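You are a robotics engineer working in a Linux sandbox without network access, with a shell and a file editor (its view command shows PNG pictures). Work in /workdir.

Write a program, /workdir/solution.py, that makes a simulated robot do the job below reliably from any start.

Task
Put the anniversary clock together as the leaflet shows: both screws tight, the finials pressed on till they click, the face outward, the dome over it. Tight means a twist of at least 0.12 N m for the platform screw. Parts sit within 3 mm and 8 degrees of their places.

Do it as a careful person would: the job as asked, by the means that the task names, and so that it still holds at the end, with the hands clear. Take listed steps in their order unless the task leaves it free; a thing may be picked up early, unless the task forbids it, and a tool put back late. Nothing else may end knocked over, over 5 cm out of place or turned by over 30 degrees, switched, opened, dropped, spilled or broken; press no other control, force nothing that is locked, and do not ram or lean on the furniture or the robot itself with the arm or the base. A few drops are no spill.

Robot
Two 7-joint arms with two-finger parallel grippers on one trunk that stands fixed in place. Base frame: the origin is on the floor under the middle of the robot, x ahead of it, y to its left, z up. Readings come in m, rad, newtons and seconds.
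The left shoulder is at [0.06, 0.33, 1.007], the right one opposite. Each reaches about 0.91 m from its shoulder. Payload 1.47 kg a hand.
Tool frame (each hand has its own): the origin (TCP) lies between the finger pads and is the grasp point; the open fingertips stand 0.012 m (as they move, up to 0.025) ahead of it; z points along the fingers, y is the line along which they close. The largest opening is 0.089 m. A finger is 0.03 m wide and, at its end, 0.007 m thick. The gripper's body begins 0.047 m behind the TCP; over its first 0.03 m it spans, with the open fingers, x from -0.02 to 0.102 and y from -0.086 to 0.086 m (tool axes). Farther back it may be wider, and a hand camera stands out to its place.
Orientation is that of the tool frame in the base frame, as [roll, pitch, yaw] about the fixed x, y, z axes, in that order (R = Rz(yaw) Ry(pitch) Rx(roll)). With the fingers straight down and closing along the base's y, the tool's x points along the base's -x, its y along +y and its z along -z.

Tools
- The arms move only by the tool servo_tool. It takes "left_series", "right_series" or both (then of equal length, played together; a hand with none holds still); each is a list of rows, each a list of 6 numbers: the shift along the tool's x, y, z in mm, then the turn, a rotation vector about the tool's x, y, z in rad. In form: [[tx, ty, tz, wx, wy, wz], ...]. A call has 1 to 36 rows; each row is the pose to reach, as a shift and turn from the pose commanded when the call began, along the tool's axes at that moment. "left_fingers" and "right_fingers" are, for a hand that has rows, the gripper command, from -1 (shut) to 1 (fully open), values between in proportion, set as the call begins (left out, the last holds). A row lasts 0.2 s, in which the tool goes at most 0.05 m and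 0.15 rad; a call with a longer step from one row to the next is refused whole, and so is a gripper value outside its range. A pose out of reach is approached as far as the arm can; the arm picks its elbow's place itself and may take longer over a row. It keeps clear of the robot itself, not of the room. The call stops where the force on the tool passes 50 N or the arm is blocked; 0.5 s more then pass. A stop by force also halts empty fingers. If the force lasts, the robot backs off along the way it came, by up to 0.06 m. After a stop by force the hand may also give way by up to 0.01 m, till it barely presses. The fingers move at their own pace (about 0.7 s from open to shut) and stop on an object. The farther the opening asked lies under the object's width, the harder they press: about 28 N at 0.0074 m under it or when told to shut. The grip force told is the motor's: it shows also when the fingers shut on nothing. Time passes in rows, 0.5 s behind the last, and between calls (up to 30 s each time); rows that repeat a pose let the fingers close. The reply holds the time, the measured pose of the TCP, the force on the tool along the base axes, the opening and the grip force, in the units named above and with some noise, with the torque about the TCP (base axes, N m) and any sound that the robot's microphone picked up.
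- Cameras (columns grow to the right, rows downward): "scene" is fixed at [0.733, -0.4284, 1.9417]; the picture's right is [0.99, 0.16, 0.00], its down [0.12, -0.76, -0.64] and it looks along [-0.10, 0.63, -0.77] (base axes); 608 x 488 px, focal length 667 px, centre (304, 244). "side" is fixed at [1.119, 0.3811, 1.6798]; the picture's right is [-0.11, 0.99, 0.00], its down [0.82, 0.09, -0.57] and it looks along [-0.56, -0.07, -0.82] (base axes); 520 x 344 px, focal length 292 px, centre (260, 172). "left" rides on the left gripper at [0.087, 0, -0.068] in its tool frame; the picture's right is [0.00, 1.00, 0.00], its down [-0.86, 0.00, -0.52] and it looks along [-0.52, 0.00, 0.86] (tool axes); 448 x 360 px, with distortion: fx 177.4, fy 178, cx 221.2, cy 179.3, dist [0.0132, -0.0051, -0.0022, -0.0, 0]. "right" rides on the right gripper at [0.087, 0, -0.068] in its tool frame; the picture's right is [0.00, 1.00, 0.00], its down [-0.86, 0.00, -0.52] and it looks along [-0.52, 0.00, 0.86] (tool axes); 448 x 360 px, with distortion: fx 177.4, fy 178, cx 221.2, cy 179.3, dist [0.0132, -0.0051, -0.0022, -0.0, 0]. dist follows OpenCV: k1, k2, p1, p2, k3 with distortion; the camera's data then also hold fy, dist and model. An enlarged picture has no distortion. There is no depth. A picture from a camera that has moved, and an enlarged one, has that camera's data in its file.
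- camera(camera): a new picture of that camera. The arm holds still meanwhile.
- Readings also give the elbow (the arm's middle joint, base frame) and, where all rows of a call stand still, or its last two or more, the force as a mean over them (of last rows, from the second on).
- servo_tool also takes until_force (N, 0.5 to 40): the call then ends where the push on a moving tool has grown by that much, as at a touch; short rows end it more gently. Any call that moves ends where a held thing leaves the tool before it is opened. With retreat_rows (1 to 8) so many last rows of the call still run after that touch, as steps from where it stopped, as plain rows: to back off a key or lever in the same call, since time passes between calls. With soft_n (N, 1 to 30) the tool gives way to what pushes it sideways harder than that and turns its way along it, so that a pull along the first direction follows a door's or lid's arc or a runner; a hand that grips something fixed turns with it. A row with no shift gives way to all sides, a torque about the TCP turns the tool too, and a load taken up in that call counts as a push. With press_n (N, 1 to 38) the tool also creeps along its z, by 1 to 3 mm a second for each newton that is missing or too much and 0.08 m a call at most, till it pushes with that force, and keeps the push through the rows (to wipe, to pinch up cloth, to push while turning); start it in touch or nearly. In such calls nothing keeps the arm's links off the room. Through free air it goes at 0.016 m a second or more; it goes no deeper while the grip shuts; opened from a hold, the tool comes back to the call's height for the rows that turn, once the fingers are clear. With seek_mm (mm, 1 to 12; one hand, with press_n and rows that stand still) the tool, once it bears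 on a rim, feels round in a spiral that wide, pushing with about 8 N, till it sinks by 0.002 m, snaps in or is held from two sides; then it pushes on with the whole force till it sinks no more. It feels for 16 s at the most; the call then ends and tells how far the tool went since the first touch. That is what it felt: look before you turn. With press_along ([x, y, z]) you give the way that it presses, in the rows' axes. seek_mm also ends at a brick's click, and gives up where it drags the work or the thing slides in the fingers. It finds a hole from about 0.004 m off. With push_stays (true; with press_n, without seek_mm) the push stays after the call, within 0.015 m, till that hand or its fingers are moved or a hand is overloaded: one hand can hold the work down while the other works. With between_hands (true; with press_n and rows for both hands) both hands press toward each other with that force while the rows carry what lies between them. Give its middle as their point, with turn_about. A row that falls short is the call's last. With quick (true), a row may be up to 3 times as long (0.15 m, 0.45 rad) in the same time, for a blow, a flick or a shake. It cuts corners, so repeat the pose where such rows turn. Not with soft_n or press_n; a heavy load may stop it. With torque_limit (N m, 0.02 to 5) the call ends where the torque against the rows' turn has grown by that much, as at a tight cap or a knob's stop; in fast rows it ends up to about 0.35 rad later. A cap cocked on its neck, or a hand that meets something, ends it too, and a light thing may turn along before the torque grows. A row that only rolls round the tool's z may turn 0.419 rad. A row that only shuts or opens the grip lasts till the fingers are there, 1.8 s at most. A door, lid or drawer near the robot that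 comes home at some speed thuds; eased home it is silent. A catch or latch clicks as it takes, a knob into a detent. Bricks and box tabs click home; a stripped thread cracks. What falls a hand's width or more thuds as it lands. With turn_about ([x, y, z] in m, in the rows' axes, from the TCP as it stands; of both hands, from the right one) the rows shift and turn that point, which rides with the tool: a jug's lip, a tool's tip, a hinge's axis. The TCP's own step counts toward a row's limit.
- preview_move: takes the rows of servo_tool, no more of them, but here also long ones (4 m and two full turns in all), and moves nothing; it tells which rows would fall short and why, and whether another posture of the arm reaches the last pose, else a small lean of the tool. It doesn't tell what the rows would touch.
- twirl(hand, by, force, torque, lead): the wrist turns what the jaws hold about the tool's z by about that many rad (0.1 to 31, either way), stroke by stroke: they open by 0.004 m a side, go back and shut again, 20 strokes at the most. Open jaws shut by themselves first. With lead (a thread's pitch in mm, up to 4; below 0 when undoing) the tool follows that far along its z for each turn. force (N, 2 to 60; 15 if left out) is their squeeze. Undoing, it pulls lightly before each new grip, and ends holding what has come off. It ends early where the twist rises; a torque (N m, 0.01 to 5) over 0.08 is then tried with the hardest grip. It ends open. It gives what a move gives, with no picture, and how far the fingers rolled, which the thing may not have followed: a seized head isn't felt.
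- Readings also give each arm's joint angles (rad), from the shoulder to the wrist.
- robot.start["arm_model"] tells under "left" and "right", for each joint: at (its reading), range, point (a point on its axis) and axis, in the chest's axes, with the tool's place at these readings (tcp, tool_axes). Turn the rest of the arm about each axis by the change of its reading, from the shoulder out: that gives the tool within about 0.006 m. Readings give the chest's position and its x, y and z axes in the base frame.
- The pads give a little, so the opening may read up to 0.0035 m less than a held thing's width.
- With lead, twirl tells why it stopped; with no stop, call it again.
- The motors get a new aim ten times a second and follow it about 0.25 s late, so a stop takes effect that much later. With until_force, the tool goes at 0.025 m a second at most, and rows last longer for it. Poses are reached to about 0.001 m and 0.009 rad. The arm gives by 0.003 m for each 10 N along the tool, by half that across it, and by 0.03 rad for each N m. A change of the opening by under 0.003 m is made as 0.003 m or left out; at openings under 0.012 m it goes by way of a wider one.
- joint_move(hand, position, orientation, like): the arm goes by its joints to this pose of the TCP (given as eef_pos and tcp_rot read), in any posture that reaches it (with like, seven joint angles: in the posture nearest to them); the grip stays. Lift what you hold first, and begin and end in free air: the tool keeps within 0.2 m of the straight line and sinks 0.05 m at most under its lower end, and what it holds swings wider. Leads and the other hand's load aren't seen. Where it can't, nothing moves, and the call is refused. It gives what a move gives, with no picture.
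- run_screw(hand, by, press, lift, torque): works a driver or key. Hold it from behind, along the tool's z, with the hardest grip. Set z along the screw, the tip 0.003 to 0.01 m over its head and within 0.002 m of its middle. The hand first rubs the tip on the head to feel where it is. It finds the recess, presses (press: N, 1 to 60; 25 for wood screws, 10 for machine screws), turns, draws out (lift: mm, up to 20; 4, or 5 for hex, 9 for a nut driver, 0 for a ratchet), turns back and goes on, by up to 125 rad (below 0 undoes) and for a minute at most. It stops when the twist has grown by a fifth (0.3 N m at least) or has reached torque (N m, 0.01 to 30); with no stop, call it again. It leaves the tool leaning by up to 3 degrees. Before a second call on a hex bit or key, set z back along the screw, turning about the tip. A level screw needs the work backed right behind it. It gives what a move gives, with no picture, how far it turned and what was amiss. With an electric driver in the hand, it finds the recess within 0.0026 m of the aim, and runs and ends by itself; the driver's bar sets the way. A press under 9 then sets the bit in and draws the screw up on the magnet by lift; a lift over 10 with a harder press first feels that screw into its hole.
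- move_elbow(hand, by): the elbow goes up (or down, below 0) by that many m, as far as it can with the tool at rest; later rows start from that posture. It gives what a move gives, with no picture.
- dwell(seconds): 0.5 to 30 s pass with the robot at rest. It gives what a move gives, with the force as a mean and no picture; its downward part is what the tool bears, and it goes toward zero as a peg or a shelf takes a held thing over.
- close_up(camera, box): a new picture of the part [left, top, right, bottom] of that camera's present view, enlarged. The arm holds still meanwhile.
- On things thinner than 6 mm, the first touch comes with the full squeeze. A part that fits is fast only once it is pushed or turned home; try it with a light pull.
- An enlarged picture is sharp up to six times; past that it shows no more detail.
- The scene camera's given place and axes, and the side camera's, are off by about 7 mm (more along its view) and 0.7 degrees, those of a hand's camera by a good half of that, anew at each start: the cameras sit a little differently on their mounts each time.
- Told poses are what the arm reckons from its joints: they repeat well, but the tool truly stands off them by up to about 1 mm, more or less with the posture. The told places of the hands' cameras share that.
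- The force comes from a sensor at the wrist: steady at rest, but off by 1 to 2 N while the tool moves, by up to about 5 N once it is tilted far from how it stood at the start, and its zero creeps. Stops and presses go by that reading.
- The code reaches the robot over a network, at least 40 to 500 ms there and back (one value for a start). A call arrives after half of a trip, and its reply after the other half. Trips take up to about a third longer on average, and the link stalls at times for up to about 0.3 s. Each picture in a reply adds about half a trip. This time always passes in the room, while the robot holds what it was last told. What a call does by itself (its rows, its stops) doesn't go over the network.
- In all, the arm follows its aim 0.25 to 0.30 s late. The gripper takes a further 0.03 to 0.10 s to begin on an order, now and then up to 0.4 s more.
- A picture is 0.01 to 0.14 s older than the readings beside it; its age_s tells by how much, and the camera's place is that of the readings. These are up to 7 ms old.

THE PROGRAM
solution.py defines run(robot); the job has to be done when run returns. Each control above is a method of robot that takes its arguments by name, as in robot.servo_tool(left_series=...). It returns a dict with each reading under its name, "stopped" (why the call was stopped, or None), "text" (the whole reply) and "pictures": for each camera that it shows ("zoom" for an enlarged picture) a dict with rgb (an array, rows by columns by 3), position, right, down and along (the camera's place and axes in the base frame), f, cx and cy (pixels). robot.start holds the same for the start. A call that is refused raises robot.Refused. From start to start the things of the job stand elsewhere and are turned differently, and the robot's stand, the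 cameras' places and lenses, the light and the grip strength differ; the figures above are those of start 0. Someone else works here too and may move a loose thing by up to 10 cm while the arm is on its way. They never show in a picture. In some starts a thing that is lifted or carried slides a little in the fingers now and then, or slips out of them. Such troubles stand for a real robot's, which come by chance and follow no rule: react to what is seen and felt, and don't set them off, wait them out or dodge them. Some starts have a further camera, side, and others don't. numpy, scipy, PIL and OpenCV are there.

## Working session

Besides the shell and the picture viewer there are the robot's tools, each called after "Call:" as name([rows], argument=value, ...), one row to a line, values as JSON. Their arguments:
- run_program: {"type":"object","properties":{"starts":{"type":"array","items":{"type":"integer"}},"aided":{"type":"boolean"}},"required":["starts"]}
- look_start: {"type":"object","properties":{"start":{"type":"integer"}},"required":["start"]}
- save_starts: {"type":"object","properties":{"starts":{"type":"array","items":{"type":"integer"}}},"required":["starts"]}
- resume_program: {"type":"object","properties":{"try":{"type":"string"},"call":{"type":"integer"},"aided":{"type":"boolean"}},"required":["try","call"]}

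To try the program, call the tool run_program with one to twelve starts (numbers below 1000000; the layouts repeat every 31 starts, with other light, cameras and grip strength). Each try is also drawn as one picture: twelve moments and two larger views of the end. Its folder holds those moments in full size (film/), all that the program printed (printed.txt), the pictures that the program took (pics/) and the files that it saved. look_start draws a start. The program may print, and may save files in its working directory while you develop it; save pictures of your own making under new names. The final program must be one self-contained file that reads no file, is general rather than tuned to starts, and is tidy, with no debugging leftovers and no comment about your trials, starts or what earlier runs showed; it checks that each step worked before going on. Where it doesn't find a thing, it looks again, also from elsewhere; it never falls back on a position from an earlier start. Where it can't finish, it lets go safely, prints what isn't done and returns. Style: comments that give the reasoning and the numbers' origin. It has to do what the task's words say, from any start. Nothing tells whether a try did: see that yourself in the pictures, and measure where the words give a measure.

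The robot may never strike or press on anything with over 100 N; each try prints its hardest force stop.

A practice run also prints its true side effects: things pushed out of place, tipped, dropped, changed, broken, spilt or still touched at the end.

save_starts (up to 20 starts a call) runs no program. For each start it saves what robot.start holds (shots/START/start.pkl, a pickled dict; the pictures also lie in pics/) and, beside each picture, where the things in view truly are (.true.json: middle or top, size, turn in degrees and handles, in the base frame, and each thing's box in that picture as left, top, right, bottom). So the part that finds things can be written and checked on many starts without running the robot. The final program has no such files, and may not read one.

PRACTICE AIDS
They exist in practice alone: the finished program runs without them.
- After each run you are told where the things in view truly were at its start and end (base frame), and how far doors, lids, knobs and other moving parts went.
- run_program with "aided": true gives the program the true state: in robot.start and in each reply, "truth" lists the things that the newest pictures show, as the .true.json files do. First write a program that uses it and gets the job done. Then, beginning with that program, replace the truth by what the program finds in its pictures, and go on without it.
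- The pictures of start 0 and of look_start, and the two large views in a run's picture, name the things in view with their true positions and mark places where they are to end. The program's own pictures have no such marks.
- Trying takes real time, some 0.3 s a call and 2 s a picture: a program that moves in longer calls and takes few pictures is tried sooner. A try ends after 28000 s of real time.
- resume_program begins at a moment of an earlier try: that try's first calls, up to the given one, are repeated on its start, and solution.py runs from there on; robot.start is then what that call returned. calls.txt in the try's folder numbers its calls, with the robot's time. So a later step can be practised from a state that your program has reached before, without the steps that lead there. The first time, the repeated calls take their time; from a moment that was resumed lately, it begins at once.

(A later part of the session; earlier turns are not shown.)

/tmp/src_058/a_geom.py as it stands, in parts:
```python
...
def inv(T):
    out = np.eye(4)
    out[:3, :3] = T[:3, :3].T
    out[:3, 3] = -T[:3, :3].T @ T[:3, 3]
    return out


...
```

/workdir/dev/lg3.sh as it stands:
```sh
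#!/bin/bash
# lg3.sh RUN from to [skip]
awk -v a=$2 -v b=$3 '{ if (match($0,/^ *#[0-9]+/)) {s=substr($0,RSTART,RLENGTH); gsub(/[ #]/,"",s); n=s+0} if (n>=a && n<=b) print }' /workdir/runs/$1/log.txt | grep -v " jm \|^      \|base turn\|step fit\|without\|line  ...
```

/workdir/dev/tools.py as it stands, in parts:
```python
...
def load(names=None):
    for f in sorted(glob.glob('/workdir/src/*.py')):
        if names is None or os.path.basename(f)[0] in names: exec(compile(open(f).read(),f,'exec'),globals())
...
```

```bash
cd /workdir; export OMP_NUM_THREADS=1 OPENBLAS_NUM_THREADS=1; cat dev/mont.py | head -20; python dev/mont.py 3 1 runs/058_start5/n0752_host*.jpg runs/058_start5/n0761_host*.jpg runs/058_start5/n0750_inhand*.jpg runs/058_start7/n0852_host*.jpg runs/058_start7/n0876_host*.jpg runs/058_start7/n0851_inhand*.jpg; for s in 5 7; do grep -E "stroke|host|mark|length" runs/058_start$s/log.txt | awk -v lim=$([ $s = 5 ] && echo 729 || echo 830) '{n=substr($1,2)+0; if(n<lim && n>lim-150) print}' | grep -E "host|mark|stroke.* 0\.(1[5-9]|2)" | cut -c1-110; echo; done
```

```text
import sys,cv2,numpy as np,glob
# usage: mont.py ncol scale files...
n=int(sys.argv[1]); sc=float(sys.argv[2]); fs=sys.argv[3:]
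ims=[cv2.imread(f) for f in fs]; h,w=ims[0].shape[:2]; h=int(h*sc); w=int(w*sc)
out=[]
for f,i in zip(fs,ims):
    s=min(w/i.shape[1],h/i.shape[0]); j=cv2.resize(i,None,fx=s,fy=s,interpolation=cv2.INTER_AREA if s<1 else cv2.INTER_CUBIC)[:h,:w]
    c=np.zeros((h,w,3),np.uint8); c[:j.shape[0],:j.shape[1]]=j
    cv2.putText(c,f.split('/')[-1][:-4],(3,12),0,0.42,(255,0,255),1); out.append(c)
while len(out)%n: out.append(np.zeros((h,w,3),np.uint8))
cv2.imwrite('/tmp/a.png',np.vstack([np.hstack(out[i:i+n]) for i in range(0,len(out),n)]))
#642 t=994 host base [640.9  77.7 787.4] tilt 0.1 0.944 [-1.6   0.38  0.   -0.   -0.01  0.  ]
#654 t=1006 mark bit [665.5  43.6 835. ] tilt 0.1 0.7123 [-0.33 -0.27 -0.  ] 0.947
#668 t=1027 stroke [-0.02  0.26 -3.5 ] [ 2.32 -2.07 -8.83] 0.1325
#669 t=1028 stroke [-0.02  0.31 -3.48] [ 2.03 -2.79 -9.29] 0.1693
#670 t=1029 stroke [-0.16  0.28 -3.5 ] [ 0.91 -2.03 -9.91] 0.1828
#671 t=1030 stroke [-0.17  0.36 -3.51] [ 0.81 -1.71 -8.21] 0.2138
#679 t=1037 host base [640.8  76.7 787.4] tilt 0.1 0.9773 [-0.71  0.29 -0.02 -0.02  0.03  0.  ]
#691 t=1049 mark bit [615.9 110.8 835. ] tilt 0.1 0.7534 [0.15 0.28 0.  ] 0.9396
#698 t=1061 stroke [ 0.25  1.08 -1.96] [-0.73 -1.82 -8.48] -0.0045
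#704 t=1068 stroke [ 0.16  0.52 -3.34] [ 2.1  -2.31 -8.19] 0.0539
#707 t=1072 stroke [ 0.06  0.43 -3.44] [  0.1   -3.7  -10.26] 0.1892
#708 t=1073 stroke [-0.02  0.43 -3.45] [ 1.03 -3.15 -7.55] 0.2329

#740 t=1048 host base [651.8 114.9 787.4] tilt 0.1 0.9618 [-1.2   0.29 -0.07 -0.1  -0.02  0.  ]
#752 t=1059 mark bit [659.1  73.5 835. ] tilt 0.1 0.7931 [-0.73 -0.17 -0.  ] 0.8964
#759 t=1070 stroke [ 0.25 -0.19 -2.26] [-1.    0.81 -3.12] -0.0104
#764 t=1076 stroke [ 0.56  0.18 -2.15] [-0.09  1.   -8.21] -0.0194
#767 t=1080 stroke [ 0.23  0.89 -3.15] [-0.18 -0.55 -8.3 ] 0.0189
#768 t=1082 stroke [ 0.23  0.98 -3.15] [-0.56 -1.07 -8.8 ] 0.0588
#769 t=1083 stroke [ 0.24  1.23 -3.15] [-0.66 -1.23 -9.  ] 0.108
#770 t=1084 stroke [ 0.33  1.18 -3.15] [-1.21 -2.01 -9.19] 0.1587
#771 t=1085 stroke [ 0.68  0.75 -3.14] [-0.76 -2.53 -7.06] 0.1884
#772 t=1086 stroke [ 0.94  0.35 -3.24] [-1.14 -2.66 -7.57] 0.2176
#780 t=1093 host base [651.9 114.4 787.5] tilt 0.1 0.95 [-0.51 -0.74  0.03 -0.07  0.07  0.  ]
#792 t=1104 mark bit [643.6 155.4 835.1] tilt 0.1 0.7976 [-0.15 -0.14 -0.  ] 0.8955
#798 t=1115 stroke [ 0.98  0.17 -1.47] [-1.09  2.33 -1.78] 0.0006
#802 t=1120 stroke [ 0.38  0.03 -3.06] [ 0.2   2.61 -7.04] 0.0213
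#804 t=1122 stroke [ 0.26  0.13 -3.06] [ 0.45  2.39 -8.66] 0.0521
#806 t=1125 stroke [-0.08  0.48 -3.17] [ 1.27  1.51 -9.34] 0.1513
#807 t=1126 stroke [-0.02  0.87 -3.27] [ 0.33  0.68 -8.79] 0.1605
#808 t=1127 stroke [-0.06  0.99 -3.27] [ 1.01  0.5  -8.37] 0.2204
```

View /tmp/a.png

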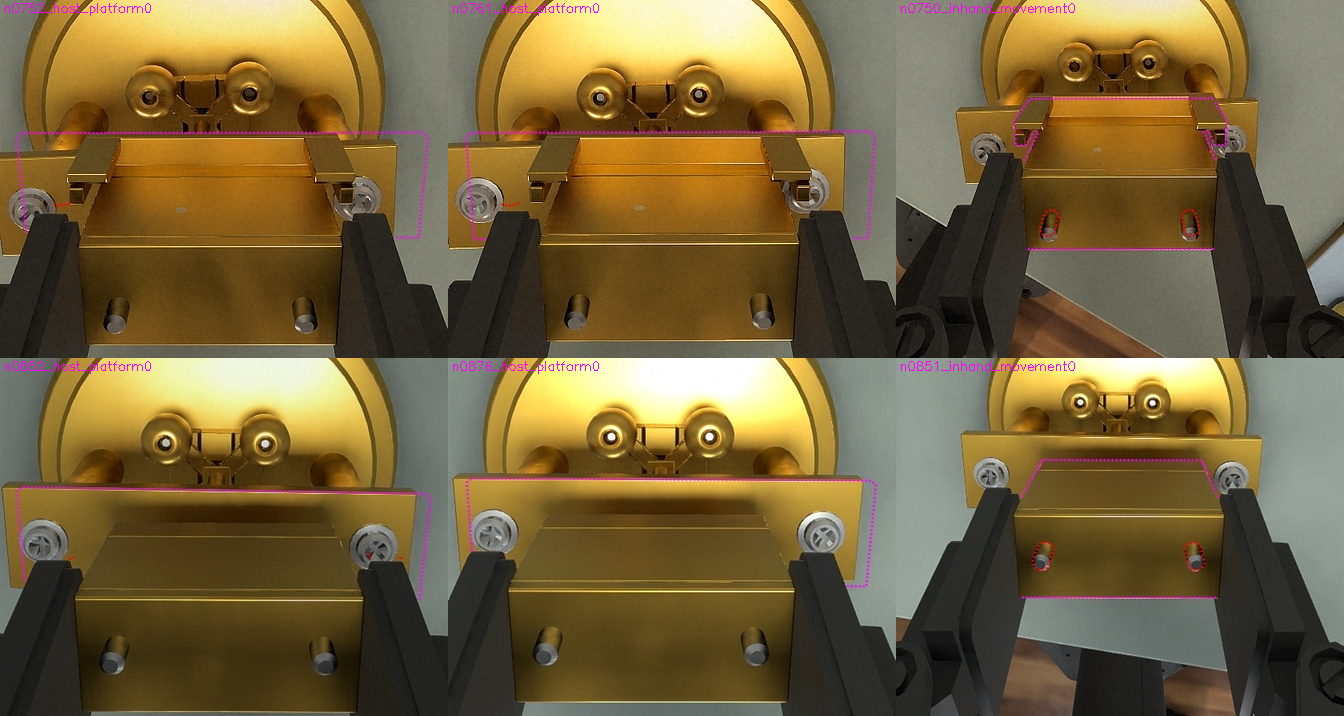

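```bash
cd /workdir; cat > /tmp/u2.py <<'E'
import pickle,numpy as np,sys
np.set_printoptions(suppress=True,precision=1,linewidth=200)
from scipy.spatial.transform import Rotation as R
Q=pickle.load(open('/workdir/runs/%s/q.pkl'%sys.argv[1],'rb'))
for n,h,k,rows,a,b in Q:
    if int(sys.argv[2])<=n<=int(sys.argv[3]):
        Ra,Rb=R.from_euler('xyz',a[1]),R.from_euler('xyz',b[1])
        print(n,h[0],k[:5],np.array(b[0])*1000,'d',(np.array(b[0])-a[0])*1000,'rot',(Rb*Ra.inv()).as_rotvec()*1000,'row',np.array(rows[-1][:3]) if rows else '', len(rows or []))
E
python /tmp/u2.py 058_start7 804 816; python /tmp/u2.py 058_start5 706 714;  python /tmp/u2.py 058_start7 770 775; grep "base turn" runs/058_start[57]/log.txt | cut -c1-150
```

```text
804 l servo [642.5 156.4 929.9] d [-0.1 -0.3  0. ] rot [   5.6   -1.7 -130.8] row [-0.3 -0.  -0. ] 3
805 l servo [642.5 156.3 929.9] d [ 0.  -0.1  0. ] rot [   5.     0.6 -124.8] row [-0.2  0.1 -0. ] 3
806 l servo [642.4 156.8 929.8] d [-0.1  0.5 -0.1] rot [  -2.     0.  -131.1] row [-0.1  0.3 -0. ] 3
807 l servo [642.3 157.1 929.7] d [-0.1  0.3 -0.1] rot [  1.8  -2.2 -65.9] row [0.1 0.4 0. ] 3
808 l servo [642.5 156.8 929.7] d [ 0.2 -0.3  0. ] rot [  5.5   2.  -71.8] row [0.1 0.7 0. ] 3
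809 l servo [640.  155.6 938.5] d [-2.5 -1.2  8.8] rot [ 4.6 11.3 -9.9] row [  0.6   0.1 -16. ] 6
810 l servo [640.3 155.6 970.2] d [ 0.3  0.  31.7] rot [-0.2 -1.   0. ] row [  0.7   0.1 -30. ] 2
811 l joint [677.4 -53.5 968.3] d [  37.1 -209.1   -1.9] rot [-797.1   72.4  222. ] row  0
812 l servo [678.8 -52.4 945.3] d [  1.4   1.1 -23. ] rot [-5.   0.8 -0.2] row [ -0.2 -17.3  15.7] 2
815 r joint [ 682.8 -149.   992.8] d [ 230.7  260.8 -214.6] rot [  523.6   436.1 -1261.8] row  0
816 r servo [ 682.2 -121.9  956.2] d [ -0.6  27.1 -36.6] rot [  2.8 -12.7  -7.6] row [ 0.  -0.2 45.1] 3
706 l servo [612.7 111.1 928.2] d [ 0.  -0.1  0. ] rot [  4.4   0.6 -72.3] row [0.1 0.3 0. ] 3
707 l servo [613.1 111.3 928.2] d [0.4 0.2 0. ] rot [ -0.7   3.5 -65.3] row [0.2 0.4 0. ] 3
708 l servo [613.2 111.4 928.2] d [0.1 0.1 0. ] rot [  0.9   1.8 -66. ] row [0.1 0.3 0. ] 3
709 l servo [609.2 106.4 933.9] d [-4.  -5.   5.7] rot [ -7.1  11.8 -13. ] row [  2.7   0.2 -15.8] 6
710 l servo [609.3 105.8 968. ] d [ 0.1 -0.6 34.1] rot [-3.7 -2.5 -3.3] row [  4.9   0.7 -29.6] 2
711 l joint [ 676.   -67.1 1015.5] d [  66.7 -172.9   47.5] rot [-588.6  131.8  490.9] row  0
712 l servo [ 676.   -67.6 1016. ] d [ 0.  -0.5  0.5] rot [0. 0. 0.] row [0. 0. 0.] 1
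770 l servo [658.5  73.9 929.9] d [ 0.2 -0.3  0. ] rot [   4.    2. -125.] row [ 0.4  0.9 -0. ] 3
771 l servo [658.6  73.2 929.9] d [ 0.1 -0.7  0. ] rot [  3.6  -2.  -66.9] row [ 0.4  0.9 -0. ] 3
772 l servo [658.6  73.1 929.8] d [ 0.  -0.1 -0.1] rot [ -2.2  -2.1 -72. ] row [ 0.   0.8 -0. ] 3
773 l servo [655.   69.4 940. ] d [-3.6 -3.7 10.2] rot [ -6.2  11.8 -13.3] row [  0.4  -0.3 -16. ] 6
774 l servo [655.7  69.2 970.2] d [ 0.7 -0.2 30.2] rot [-0. -0.  1.] row [  0.6  -0.3 -30. ] 2
775 l joint [643.1 156.6 970.7] d [-12.6  87.4   0.5] rot [  -2.3   -0.9 1569. ] row  0
runs/058_start5/log.txt:#114 t=85 base turn bit [642.3  77.8 800.2] tilt 0.0 0.8423 [ 0.27 -0.15 -0.61 -1.39  1.29  0.53]
runs/058_start5/log.txt:#924 t=1428 base turn bit [633.3  80.2 804.6] tilt 0.0 0.7668 [-0.01 -0.13  0.26  1.61  0.04  3.18]
runs/058_start5/log.txt:#1055 t=1557 base turn bit [633.4  80.1 804.8] tilt 0.0 0.7675 [-0.1  -0.12  0.41  1.58  0.3   0.24]
runs/058_start5/log.txt:#1296 t=1860 base turn bit [633.7  79.8 821.6] tilt 0.1 0.6075 [-0.41  0.03  0.36  0.93 -1.3  -5.22]
runs/058_start5/log.txt:#1458 t=2030 base turn bit [633.7  79.7 821.6] tilt 0.1 0.5693 [-0.54  0.13  0.34  0.7  -1.13 -5.03]
runs/058_start5/log.txt:#1579 t=2166 base turn bit [633.7  79.7 821.5] tilt 0.1 0.6176 [-0.52  0.18  0.26  0.91 -1.29 -4.56]
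runs/058_start5/log.txt:#1709 t=2293 base turn bit [633.7  79.7 821.7] tilt 0.1 0.5757 [-0.57  0.11  0.5   0.95 -1.25  2.74]
runs/058_start5/log.txt:#1836 t=2426 base turn bit [633.8  79.8 821.7] tilt 0.1 0.6268 [-0.52  0.02  0.46  1.1  -1.38 -3.84]
runs/058_start7/log.txt:#113 t=87 base turn bit [653.  114.1 800.5] tilt 0.0 0.738 [-0.7   0.75 -1.2   3.24 -0.44 -4.47]
runs/058_start7/log.txt:#621 t=786 base turn bit [651.8 115.4 804.6] tilt 0.0 0.7408 [ 0.87  0.12  0.06  1.41  0.3  -1.22]
runs/058_start7/log.txt:#1035 t=1432 base turn bit [649.8 116.5 804.7] tilt 0.0 0.6667 [-0.42  0.55  0.28  1.61  0.84 -4.07]
runs/058_start7/log.txt:#1250 t=1668 base turn bit [649.5 114.2 815.3] tilt 0.0 0.1583 [-2.29  0.04 -3.39  1.13  0.32 86.42]
runs/058_start7/log.txt:#1352 t=1752 base turn bit [648.5 114.7 815.4] tilt 0.0 0.1654 [  -2.48    0.25   -3.21    0.78    0.38 -435.59]
runs/058_start7/log.txt:#1461 t=1828 base turn bit [648.6 114.8 815.6] tilt 0.0 0.1546 [  -2.42    0.1    -3.08    0.8     0.6  -442.89]
runs/058_start7/log.txt:#1569 t=1909 base turn bit [648.6 114.8 815.3] tilt 0.0 0.1519 [  -2.57    0.02   -3.33    0.89    0.59 -531.18]
```

```bash
cd /workdir; n=$(grep -m1 "step tighten" runs/058_start6/log.txt | sed 's/^#\([0-9]*\).*/\1/'); W=110 dev/lg3.sh 058_start6 $n $((n+330)) "examine|swirl|blade" | awk '/stroke/{c++; if(c%3) next} {print}' | head -60
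```

```text
#808 step tighten the screws
#808 plan driver right 3.9427 0.7664 [ 43.67 0. 27.1 -0. -1692.97 -0. ]
#819 examine screwdriver [ 589.6 -160. 760.9] tilt 82.2 0.7409
#819 plan driver right 3.5276 0.7664 [ 43.67 0. 27.1 -0. -1692.97 -0. ]
#823 last look screwdriver [ 589.8 -160. 761.1] tilt 82.5 0.7478 0.777
#826 grip screwdriver 0.0288 0.0308 [-0.86 0.33 -0. 3.12 1.46 1.79]
#827 meeting [ 680. -120. 879.71] [-0.02 0.72 0.7 ] -0.757
#831 blade bit [ 680. -115. 886.5] tilt 47.2 0.9023 [-0.1 -0.76 0.73]
#835 grip screwdriver 0.0346 0.0356 [-0.26 -0.21 -0.33 0.59 -3.49 0.2 ]
#843 blade bit [645.4 58.7 859.5] tilt 1.0 0.625 [ 1.2 0.12 -0. ]
#845 host base [684. 75.4 787.4] tilt 0.1 0.8919 [ 1.11 -0.4 0.02 -0.01 -0.01 0. ]
#848 length 1.0351 [ 0.3 -0.3 1.9] -1.2
#852 blade bit [645.3 57.7 858.4] tilt 0.2 0.6047 [-0.61 -0.32 -0.01]
#855 blade bit [645.3 57.7 858.4] tilt 0.2 0.62 [-0. 0.02 -0.01]
#857 mark bit [644.1 59.1 835. ] tilt 0.1 0.7297 [-1.1 0.03 -0. ] 0.9382
#864 stroke [0.12 0.33 0.07] [ 1.19 -3. -6.96] 0.0018
#867 stroke [0.45 0.5 0.26] [-0.31 -3.88 -8.71] -0.001
#870 stroke [ 0.91 0.05 -0.89] [ 1.67 -4.3 -7.74] 0.0035
#873 stroke [ 0.51 -0.09 -0.9 ] [ 1.43 -4.61 -6.86] -0.0053
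#876 stroke [ 0.36 -0.2 -1.02] [ 0.26 -5.16 -7.31] 0.005
#882 blade bit [643.1 59.8 859.5] tilt 1.3 0.7419 [-1.93 -0.14 -0. ]
#885 blade bit [644.6 58.9 858.8] tilt 0.3 0.7234 [ 0.24 0.15 -0.01]
#887 mark bit [642.6 58.5 835. ] tilt 0.1 0.7059 [-1.47 -0.61 -0. ] 0.9426
#891 stroke [-0.03 0.22 0.18] [ 0.49 -0.67 -2.86] -0.0018
#894 stroke [ 0.69 0.3 -0.82] [ 1.19 -1.88 -6.08] 0.0045
#897 stroke [ 0.64 0.38 -1.01] [ 2.32 -2.15 -7.8 ] -0.0066
#900 stroke [ 0.39 0.27 -1.2 ] [ 1.34 -3.72 -8.98] -0.0232
#903 stroke [ 0.32 0.36 -1.09] [ 1.37 -4.25 -7.63] -0.0244
#906 stroke [ 0.43 -0.26 -1.21] [ 0.14 -4.56 -8.36] -0.0148
#911 blade bit [641.6 57.8 860. ] tilt 1.2 0.6452 [-2.03 -0.17 -0.01]
#914 blade bit [643.3 58.5 859.6] tilt 0.1 0.7447 [ 0.17 0.04 -0.01]
#916 mark bit [641.2 57.9 835. ] tilt 0.1 0.8209 [-1.41 -0.65 -0. ] 0.9452
#924 stroke [ 0.04 0.29 -0.09] [ 0.09 -1.06 -5.01] -0.0034
#927 stroke [ 0.54 0.48 -1.21] [-0.57 -3. -8.52] 0.0014
#930 stroke [ 0.78 0.29 -1.37] [ 0.7 -2.98 -8.13] -0.0024
#933 stroke [ 0.68 -0.04 -1.47] [ 1.18 -3.79 -8.33] -0.0046
#936 stroke [ 0.42 -0.03 -1.39] [ 0.78 -4.22 -7.27] -0.0031
#939 stroke [ 0.14 -0.64 -1.59] [ 0.77 -4.71 -7.95] -0.0249
#943 blade bit [640.5 57.1 859.7] tilt 1.4 0.75 [-2.03 -0.09 0. ]
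#946 blade bit [642. 57.4 859.2] tilt 0.2 0.7073 [-0.01 0.01 -0.01]
#948 mark bit [639.9 57.6 835. ] tilt 0.1 0.75 [-1.24 -0.28 -0. ] 0.9495
#955 stroke [ 0.06 0.24 -0.45] [ 0.39 -4.32 -7.57] 0.0031
#958 stroke [ 1.05 0.05 -1.83] [ 1.33 -2.68 -7.52] -0.0313
#961 stroke [ 0.85 -0.3 -1.52] [ 2.51 -3.6 -7.55] -0.015
#964 stroke [ 0.16 -0.23 -1.79] [ 4.04 -4.4 -7.14] -0.0258
#967 stroke [ 0.06 0.09 -1.72] [ 1.97 -4.13 -8.37] -0.0058
#973 blade bit [638.3 57.7 859.3] tilt 1.1 0.7586 [-1.52 0. -0.02]
#976 blade bit [640.2 57.7 858.9] tilt 0.1 0.6923 [ 0.07 -0.14 -0.01]
#978 mark bit [638.3 57.4 835. ] tilt 0.1 0.7761 [-1.68 -0.22 0. ] 0.9534
#985 stroke [-0.47 -0.03 -0.85] [ 0.52 -0.22 -2.87] -0.001
#988 stroke [ 0.95 0.21 -1.95] [ 1.01 -1.82 -7.32] 0.0031
#991 stroke [ 1. 0.11 -1.9 ] [ 3.35 -0.86 -6.78] -0.0046
#994 stroke [ 0.45 0.21 -1.97] [ 4.44 -2.09 -6.6 ] -0.0097
#997 stroke [ 0.01 0.11 -2.08] [ 3.22 -3.64 -7.76] -0.0062
#1000 stroke [-0.15 -0.07 -2.22] [ 1.45 -3.78 -8.3 ] -0.0143
TROUBLE the screw does not get tight 'tighten', 'drive']
#1002 meeting [ 680. -120. 879.71] [-0.02 0.72 0.7 ] -0.7959
 #1004 REFUSED joint_move it found no way there; nothing moved [0.32 0.75 0.2 0.89 0.36 1.23 1.95] from [0.033
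#1008 blade bit [ 679.4 -115. 885.7] tilt 47.0 0.8 [-0.48 -1.3 1.32]
#1012 grip screwdriver 0.0288 0.0284 [ 0.13 -0.23 0.07 -1.54 -0.73 0.22]
```

```bash
cd /workdir; export OMP_NUM_THREADS=1 OPENBLAS_NUM_THREADS=1; R=runs/058_start6; python dev/mont.py 3 1 $R/n0855_blade*.jpg $R/n0857_mark*.jpg $R/n0885_blade*.jpg $R/n0887_mark*.jpg $(ls runs/058_start7/n07[45]*_blade*.jpg | tail -1) runs/058_start7/n0752_mark*.jpg; grep -E "length|blade|grip screwdriver|TROUBLE" $R/log.txt | sed -n '20,70p' | awk '/blade/{c++; if(c%4) next} {print}' | cut -c1-100; grep -h "length" runs/058_start*/log.txt runs/057*/log.txt | cut -c1-60 | tr '\n' ';'; grep -n "^BLADE\|^HANDLE\|^SCREWDRIVER" -A3 src/c_models.py
```

```text
#1012 t=1713 grip screwdriver 0.0288 0.0284 [ 0.13 -0.23  0.07 -1.54 -0.73  0.22]
#1139 t=1888 grip screwdriver 0.0288 0.03 [-0.01 -0.27 -0.14 -2.26 -1.93  3.38]
#1147 t=1906 grip screwdriver 0.0346 0.0356 [ 0.2   0.15 -0.96  2.93 -0.62  0.15]
#1158 t=1927 length 1.0791 [ 0.2 -0.2  1.3] -1.4
#1165 t=1933 blade bit [638.6  57.4 859.1] tilt 0.3 0.6458 [ 0.01  0.06 -0.01]
#1227 t=2036 blade bit [636.8  56.  859.4] tilt 0.5 0.6383 [ 0.27  0.37 -0.01]
#1289 t=2142 blade bit [634.9  55.4 859.3] tilt 0.1 0.6512 [ 0.16  0.01 -0.01]
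TROUBLE the screw does not get tight ['work', 'tighten', 'drive']
#1325 t=2212 grip screwdriver 0.0288 0.0289 [ 0.15 -0.26 -0.66  0.62  0.75 -1.36]
#1460 t=2402 grip screwdriver 0.0288 0.03 [-0.21 -0.05 -0.18 -0.99  1.67 -6.34]
#1469 t=2421 grip screwdriver 0.0346 0.0356 [-0.15 -0.31 -0.42  1.08 -1.45  0.45]
#1481 t=2443 length 0.2004 [ 0.1 -0.7  1.4] -1.6
#1485 t=2446 blade bit [632.1  56.1 859.3] tilt 0.4 0.7447 [-0.2  -0.07 -0.01]
#1547 t=2548 blade bit [631.5  55.2 859.6] tilt 0.3 0.7209 [-0.75  0.01 -0.  ]
#1606 t=2650 blade bit [631.1  55.  859.1] tilt 0.5 0.775 [-0.7  -0.13 -0.01]
#1639 t=2704 length -0.3567 [ 0.  -1.3  1.4] -1.8
#1646 t=2710 blade bit [714.   78.4 859.6] tilt 0.1 0.7778 [ 0.02 -0.04 -0.01]
#1672 t=2762 grip screwdriver 0.0288 0.0284 [ 0.15 -0.32  0.05  2.92 -0.75  2.08]
#852 t=1127 length 0.6785 [0.2 0.1 2.2] -0.9;#888 t=1169 length -0.1626 [ 0.1 -0.1  2.5] -0.6;#595 t=890 length 0.3116 [ 0.2 -0.7  2.3] -0.9;#633 t=932 length -0.3482 [ 0.4 -0.5  2.3] -1.1;#645 t=1002 length 1.0083 [-1.1  0.5  3.6] 0.8;#682 t=1045 length -0.1346 [-1.2  1.   3.8] 0.8;#848 t=1441 length 1.0351 [ 0.3 -0.3  1.9] -1.2;#1158 t=1927 length 1.0791 [ 0.2 -0.2  1.3] -1.4;#1481 t=2443 length 0.2004 [ 0.1 -0.7  1.4] -1.6;#1639 t=2704 length -0.3567 [ 0.  -1.3  1.4] -1.8;#743 t=1055 length 2.3608 [-0.2  0.   2. ] -1.2;#783 t=1100 length -0.14 [-0.1  0.1  2. ] -1.2;#749 t=1182 length -0.1454 [0.5 0.3 0.8] -0.3;#906 t=1333 length 0.1037 [0.8 0.  0.9] -0.2;#724 t=1276 length 0.3826 [1.  0.4 0.9] -0.7;#757 t=1323 length 0.7311 [0.5 0.7 2.6] -0.6;#813 t=1213 length 0.2176 [-0.5  0.5  4.3] 0.4;#850 t=1255 length -0.2472 [-0.4  0.4  2.8] 0.2;#719 t=1038 length 0.3048 [-0.8  0.4  3.2] -0.2;#1024 t=1391 length 2.7442 [-0.7  0.2  3.8] 0.4;#1062 t=1435 length -0.8965 [-0.7  0.3  3.7] 0.3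;75:HANDLE = Solid([
76-    turned([(3, 17), (3, 44)], OTHER), handle([(12, 44), (14.4, 48.5), (13.2, 55)], BRASS),
77-    handle([(13.2, 55), (15.9, 64), (17.3, 86.5)], BLACK), handle([(17.3, 86.5), (13.1, 92), (5, 95)], BRASS)])
78:SCREWDRIVER = Solid([turned(WING, BLACK), *HANDLE.pieces])
79-# Between the pads its spin is known, for the wings stand square to the handle's flats.
80:BLADE = Solid([turned([(0.6, 0), (1.3, 4), (2.85, 14), (2.85, 16)], BLACK), turned([(2.95, 16), (2.95, 17)], STEEL),
81-               *[Piece(apply(turn(z=spin), [(s * r, t * 0.3, z) for r, z in WING for s in SIDES for t in SIDES]), BLACK)
82-                 for spin in (0, np.pi / 2)]])
83-
```

View /tmp/a.png

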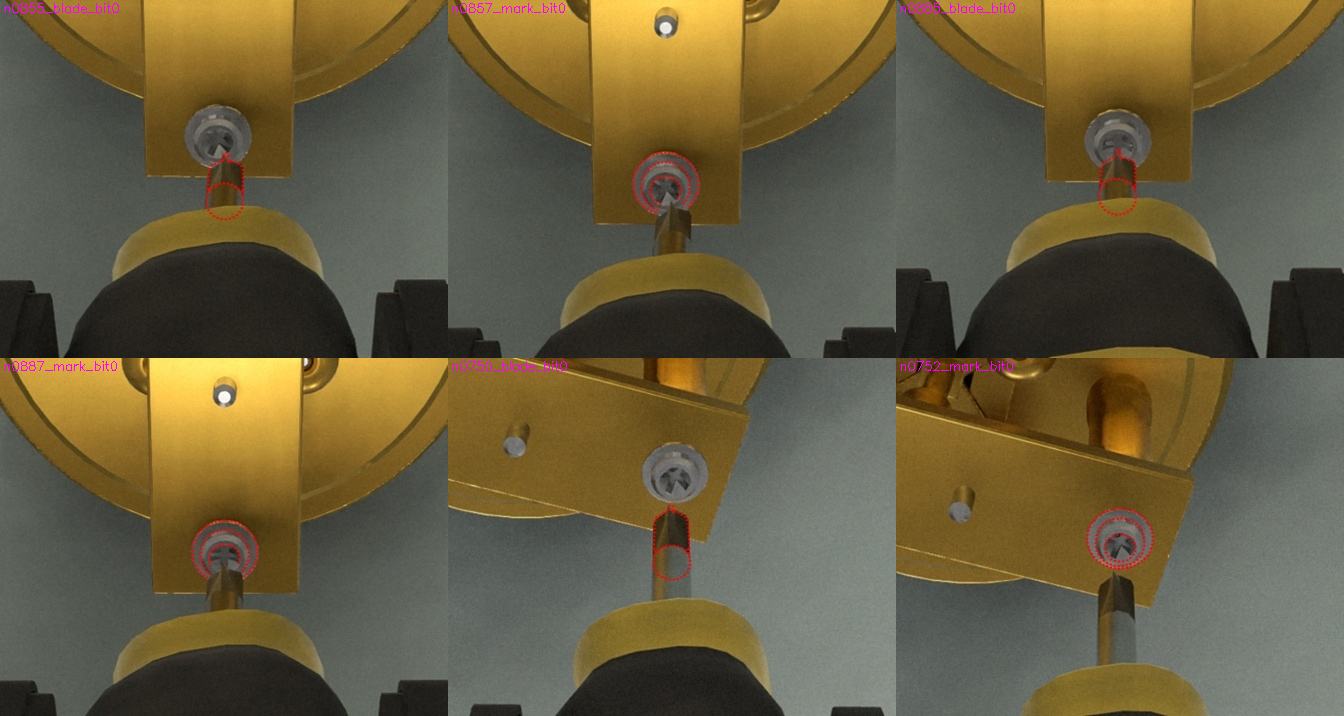

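```bash
cd /workdir; for s in 6 7 5; do grep -E "stood|platform at|head |twirled" runs/058_start$s/log.txt | sed 's/the twist at the wrist rose to the torque asked for/TWIST/; s/  */ /g' | cut -c1-110; echo; done | head -52; grep "twirl {" runs/058_start6/log.txt | sed -n 2,4p | cut -c1-420
```

```text
#677 t=997 stood True [0.1 0.11 4.77] [0.9 0.3 0.3]
#683 t=1008 platform at True 0.6997 0.0165 [0.4 0.2 0.8]
#685 t=1012 head 0.0089 [-0.07 0.09 4.48] [ 0.6 -0.1 1.7]
#688 t=1044 twirled TWIST 0.0181 [-1.07 -0.01 0.48] -0.459
#783 t=1216 stood True [-0.04 0.01 4.42] [ 0.7 -0.5 0.6]
#789 t=1228 platform at True 0.7148 0.0181 [ 0.1 -0.5 0.5]
#791 t=1232 head 0.0089 [ 0.28 -0.12 4.19] [ 0.3 -0.2 1.4]
#794 t=1253 twirled None 0.0149 [-0.02 -0.12 3.58] 2.4
#797 t=1282 twirled None 0.0149 [0.98 1.08 2.78] 2.3994
#800 t=1310 twirled None 0.0149 [ 1.38 -0.42 1.68] 2.3956
#803 t=1340 twirled None 0.0149 [ 1.28 -0.42 1.18] 2.3981
#806 t=1362 twirled TWIST 0.0149 [ 0.68 -0.52 1.38] -0.5029

#480 t=554 stood True [-0.1 0.07 3.89] [-1.1 0.9 -0.5]
#486 t=564 platform at True 1.233 0.0161 [-0.2 0.4 0.3]
#488 t=567 head 0.0088 [0.68 0.01 3.98] [ 2.5 -0.5 0.8]
#491 t=595 twirled None 0.0147 [0.18 0.41 3.08] 1.0933
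#494 t=624 twirled None 0.0147 [0.28 0.21 2.38] 1.0934
#497 t=653 twirled None 0.0147 [-0.02 0.81 1.58] 1.1012
#500 t=688 twirled TWIST 0.0147 [0.68 0.31 0.88] 0.7776
#681 t=861 stood True [-0.05 -0.45 3.85] [-0.4 0. -0.1]
#687 t=871 platform at True 1.3224 0.0164 [-0.1 -0.1 0.4]
#689 t=874 head 0.0088 [0.61 0.11 3.99] [1.9 0.3 0.8]
#692 t=902 twirled None 0.0147 [0.51 0.11 3.28] 0.9781
#695 t=931 twirled None 0.0147 [ 0.81 -1.29 2.48] 0.9748
#698 t=960 twirled None 0.0147 [ 0.71 -0.69 1.48] 0.9833
#701 t=995 twirled TWIST 0.0147 [ 0.41 -0.29 0.98] 0.7388

#529 t=631 stood True [-0.18 0.41 4.42] [-0.2 0.1 0.1]
#535 t=640 platform at True 1.1614 0.0161 [-0.2 0.4 0.6]
#537 t=643 head 0.0089 [ 0.56 -0.52 3.88] [0.1 0. 1.6]
#540 t=672 twirled None 0.0149 [-0.64 1.48 3.28] 0.5719
#543 t=701 twirled None 0.0149 [-0.64 0.78 2.38] 0.5801
#546 t=730 twirled None 0.0149 [-0.64 1.68 1.48] 0.5814
#549 t=765 twirled TWIST 0.0149 [-1.14 1.88 0.88] 0.3204
#581 t=801 stood True [0.07 0.38 3.97] [-0.1 0.1 0.3]
#587 t=810 platform at True 0.9974 0.018 [0. 0.4 0.7]
#589 t=813 head 0.0089 [0.44 0.5 4.09] [ 0.1 -0.2 2.2]
#592 t=842 twirled None 0.0149 [ 0.94 -0.4 3.58] 0.503
#595 t=870 twirled None 0.0149 [ 0.44 -0.5 2.78] 0.5063
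#598 t=899 twirled None 0.0149 [ 0.74 -1.2 1.88] 0.5134
#601 t=928 twirled None 0.0149 [ 0.84 -1.1 0.88] 0.5238
#604 t=941 twirled TWIST 0.0149 [0.24 0.2 0.78] 0.5784

   #794 twirl {'hand': 'left', 'by': 6.283185307179586, 'lead': 0.8, 'force': 20, 'torque': 0.05} -> {'stopped': None, 't': 1253.3, 'fingers rolled': 6.283, 'strokes': 3}
   #797 twirl {'hand': 'left', 'by': 6.283185307179586, 'lead': 0.8, 'force': 20, 'torque': 0.05} -> {'stopped': None, 't': 1281.9, 'fingers rolled': 6.283, 'strokes': 3}
   #800 twirl {'hand': 'left', 'by': 6.283185307179586, 'lead': 0.8, 'force': 20, 'torque': 0.05} -> {'stopped': None, 't': 1310.5, 'fingers rolled': 6.283, 'strokes': 3}
```

```bash
cd /workdir; export OMP_NUM_THREADS=1 OPENBLAS_NUM_THREADS=1; R=runs/058_start7; python dev/mont.py 3 1 $R/n1250_baseturn*.jpg $R/n1123_mark*.jpg $R/n1136_mark*.jpg $(ls runs/058_start5/n1[12]*_host*.jpg | head -1); grep -A3 "#1234" $R/log.txt | cut -c1-80;  W=130 dev/lg3.sh 058_start5 1148 1330 "examine|swirl|plan" | head -30
```

```text
#1234 t=1637 survey table 0.7398 
      base [650. 118. 789.] t0 
      dome [ 849. -274.  842.] t4 
      screwdriver [ 583. -187.  761.] t81 
#1148 grip dome 0.022 0.0216 [ 0.42 -0.03 -0.57 0.27 3.73 0.5 ]
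#1153 in hand dome [903.6 491.5 847.1] tilt 1.8 1.0 [-3.83 -0.05 0.45 -2.24 28.24 -3.91]
#1155 set down True [ 0.57 -0.98 1.13]
#1157 plan finial left 0.2914 right 2.6561 direct [ -21.5 0. 20.91 0. 1570.8 0. ]
#1167 examine finial [ 748.8 -285.2 754.2] tilt 91.3 0.9568
#1167 plan finial left 0.2914 right 2.7 direct [ -21.5 0. 20.91 0. 1570.8 0. ]
#1171 last look finial [ 749. -285.5 754.8] tilt 90.1 0.6202 0.9192
#1174 grip finial 0.0117 0.012 [ 0.35 -0.15 -0.13 -3.47 1.76 1.55]
#1180 in hand finial [642.3 65.2 905.8] tilt 0.2 0.8806 [ 0.23 -0.02 0.28 0. -8.08 -1.33]
#1182 host movement [635.6 82. 856.3] tilt 0.1 0.0 [ 0. 0. 0. -0. 0. 0.]
TROUBLE the movement is not where it was 'bring', 'insert', 'measure_host', 'follow']
#1189 set down True [0.12 0.49 0.1 ]
#1280 survey table 0.7397 
#1296 plan finial left 0.2914 right 7.3663 staged [ -1.5 0. 20.91 -0. -1570.8 -0. ]
#1307 examine finial [ 584.4 -339.6 754.8] tilt 90.6 0.9337
#1307 plan finial left 0.2914 right 6.604 staged [ -1.5 0. 20.91 -0. -1570.8 -0. ]
#1310 last look finial [ 584.4 -339.6 754.7] tilt 90.6 0.8251 0.6585
#1313 grip finial 0.0117 0.012 [-0.12 0.23 0.01 1.59 2. 0.6 ]
#1318 in hand finial [563.1 -28.1 760. ] tilt 89.5 0.9074 [ 0.14 0.04 0.27 -0. -5.19 1.07]
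#1320 set down True [-0.56 0.01 0.82]
#1322 plan finial left 0.2914 right 2.6745 direct [ -21.5 0. 20.91 0. 1570.8 0. ]
#1330 examine finial [ 748.8 -285.2 754.6] tilt 91.1 0.9267
```

View /tmp/a.png

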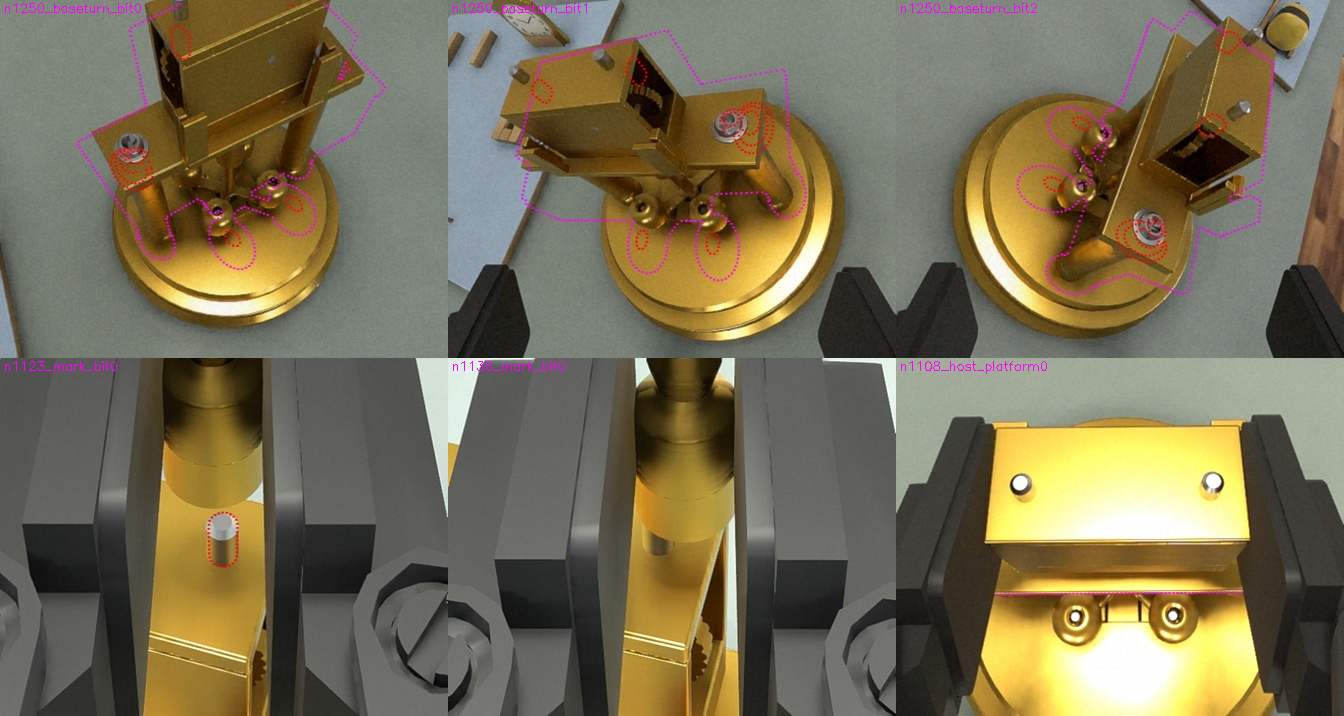

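```bash
cd /workdir; grep -n "def inv" -A9 src/a_geom.py; for s in 1 2 6; do grep -A12 "in hand finial.*tilt [0-9]\." runs/058_start$s/log.txt | grep -E "lowered|sought|touched" | cut -c1-70 | tr '\n' ';'; echo; done; n=$(grep -m1 "step tighten" runs/058_start4/log.txt | sed 's/^#\([0-9]*\).*/\1/'); W=150 dev/lg3.sh 058_start4 $n 700 "examine" | head -20; grep TROUBLE runs/058_start4/log.txt | head -1; ls runs/058_start4/s*
```

```text
46:def inv(T):
47-    out = np.eye(4)
48-    out[:3, :3] = T[:3, :3].T
49-    out[:3, 3] = -T[:3, :3].T @ T[:3, 3]
50-    return out
51-
52-
53-def apply(T, points):
54-    return np.asarray(points, float) @ T[:3, :3].T + T[:3, 3]
55-
#1166 t=1552 lowered True [ 0.1  -0.23  6.42] [ 0.4 -0.3  0.3];#1167 t=1555 lowered True [0.8  0.07 5.72] [ 0.  -0.2  0.1];#1168 t=1572 sought None [-0.   -0.03  2.12] [2.6 1.5 7. ];#1246 t=1664 lowered True [0.41 0.38 5.29] [-0.2  0.   0.2];#1247 t=1666 lowered True [ 0.51 -0.12  5.09] [0. 0. 0.];#1248 t=1684 sought None [ 0.61 -0.12  2.09] [0.9 2.7 7.4];
#1028 t=1340 lowered True [-0.02 -0.02  1.94] [-0.2 -0.4  1. ];#1042 t=1357 touched 0.0067 [-0.34 -0.86  2.66] [ 0.7 -1.1  0.4] 0.0;#1103 t=1421 lowered True [ 0.03 -0.34  2.07] [ 1.7 -0.1  1.8];#1115 t=1435 touched 0.0028 [0.25 0.11 2.58] [ 0.8 -0.7  0.1] 0.0;
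#1764 t=2956 lowered True [-0.05  0.04  5.57] [ 1.3  0.3 -1.6];#1765 t=2960 lowered True [0.25 0.04 2.27] [ 1.6  0.3 -0.5];#1847 t=3089 lowered True [ 0.33 -0.35  2.52] [ 0.7  0.9 -0.1];#1848 t=3092 lowered True [ 0.33 -0.25  2.62] [1.  0.8 0.7];#1849 t=3110 sought None [-0.87 -0.55  1.72] [3.4 0.3 6.9];
#640 step tighten the screws
#651 plan driver right 2.9503 0.1646 [ 43.67 0. 27.1 -0. -1692.97 -0. ]
#656 last look screwdriver [554.7 -54.7 761.3] tilt 82.9 0.7424 0.7181
#659 grip screwdriver 0.0288 0.0302 [-0.18 -0.64 -0.37 1.01 2.15 3.63]
#660 meeting [680. -40. 879.87] [-0.02 0.56 0.83] -0.7526
#663 blade bit [679.7 -35.3 886.6] tilt 34.2 0.9847 [-0.21 0.06 -0.1 ]
#667 grip screwdriver 0.0346 0.0313 [ 0.25 -0.27 0.2 0.39 -1.76 -3.72]
TROUBLE no free way for the hand 'tighten', 'drive', 'travel', 'park', 'cross_over', 'route']
#669 meeting [680. -40. 879.87] [-0.02 0.56 0.83] -0.7513
#669 step tighten the screws
TROUBLE a hand is not free ['work']
#669 meeting [680. -40. 879.87] [-0.02 0.56 0.83] -0.7513
#669 step tighten the screws
TROUBLE a hand is not free ['work']
#669 meeting [680. -40. 879.87] [-0.02 0.56 0.83] -0.7513
#669 step tighten the screws
TROUBLE a hand is not free ['work']
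#669 meeting [680. -40. 879.87] [-0.02 0.56 0.83] -0.7513
#669 step tighten the screws
TROUBLE a hand is not free ['work']
TROUBLE no free way for the hand ['work', 'tighten', 'drive', 'travel', 'park', 'cross_over', 'route']
runs/058_start4/s0165_weight4.pkl
runs/058_start4/s0197_weight3.pkl
runs/058_start4/s0232_weight2.pkl
runs/058_start4/s0263_weight1.pkl
runs/058_start4/s0298_pillar2.pkl
runs/058_start4/s0333_pillar1.pkl
runs/058_start4/s0364_platform1.pkl
runs/058_start4/s0398_platform1.pkl
runs/058_start4/s0434_platform1.pkl
runs/058_start4/s0480_screw2.pkl
runs/058_start4/s0506_screw2.pkl
runs/058_start4/s0536_screw2.pkl
runs/058_start4/s0568_rundownscrew2.pkl
runs/058_start4/s0588_screw1.pkl
runs/058_start4/s0620_rundownscrew1.pkl
runs/058_start4/s0640_tightenthescrews.pkl
runs/058_start4/s0669_tightenthescrews.pkl
runs/058_start4/solution.py
```

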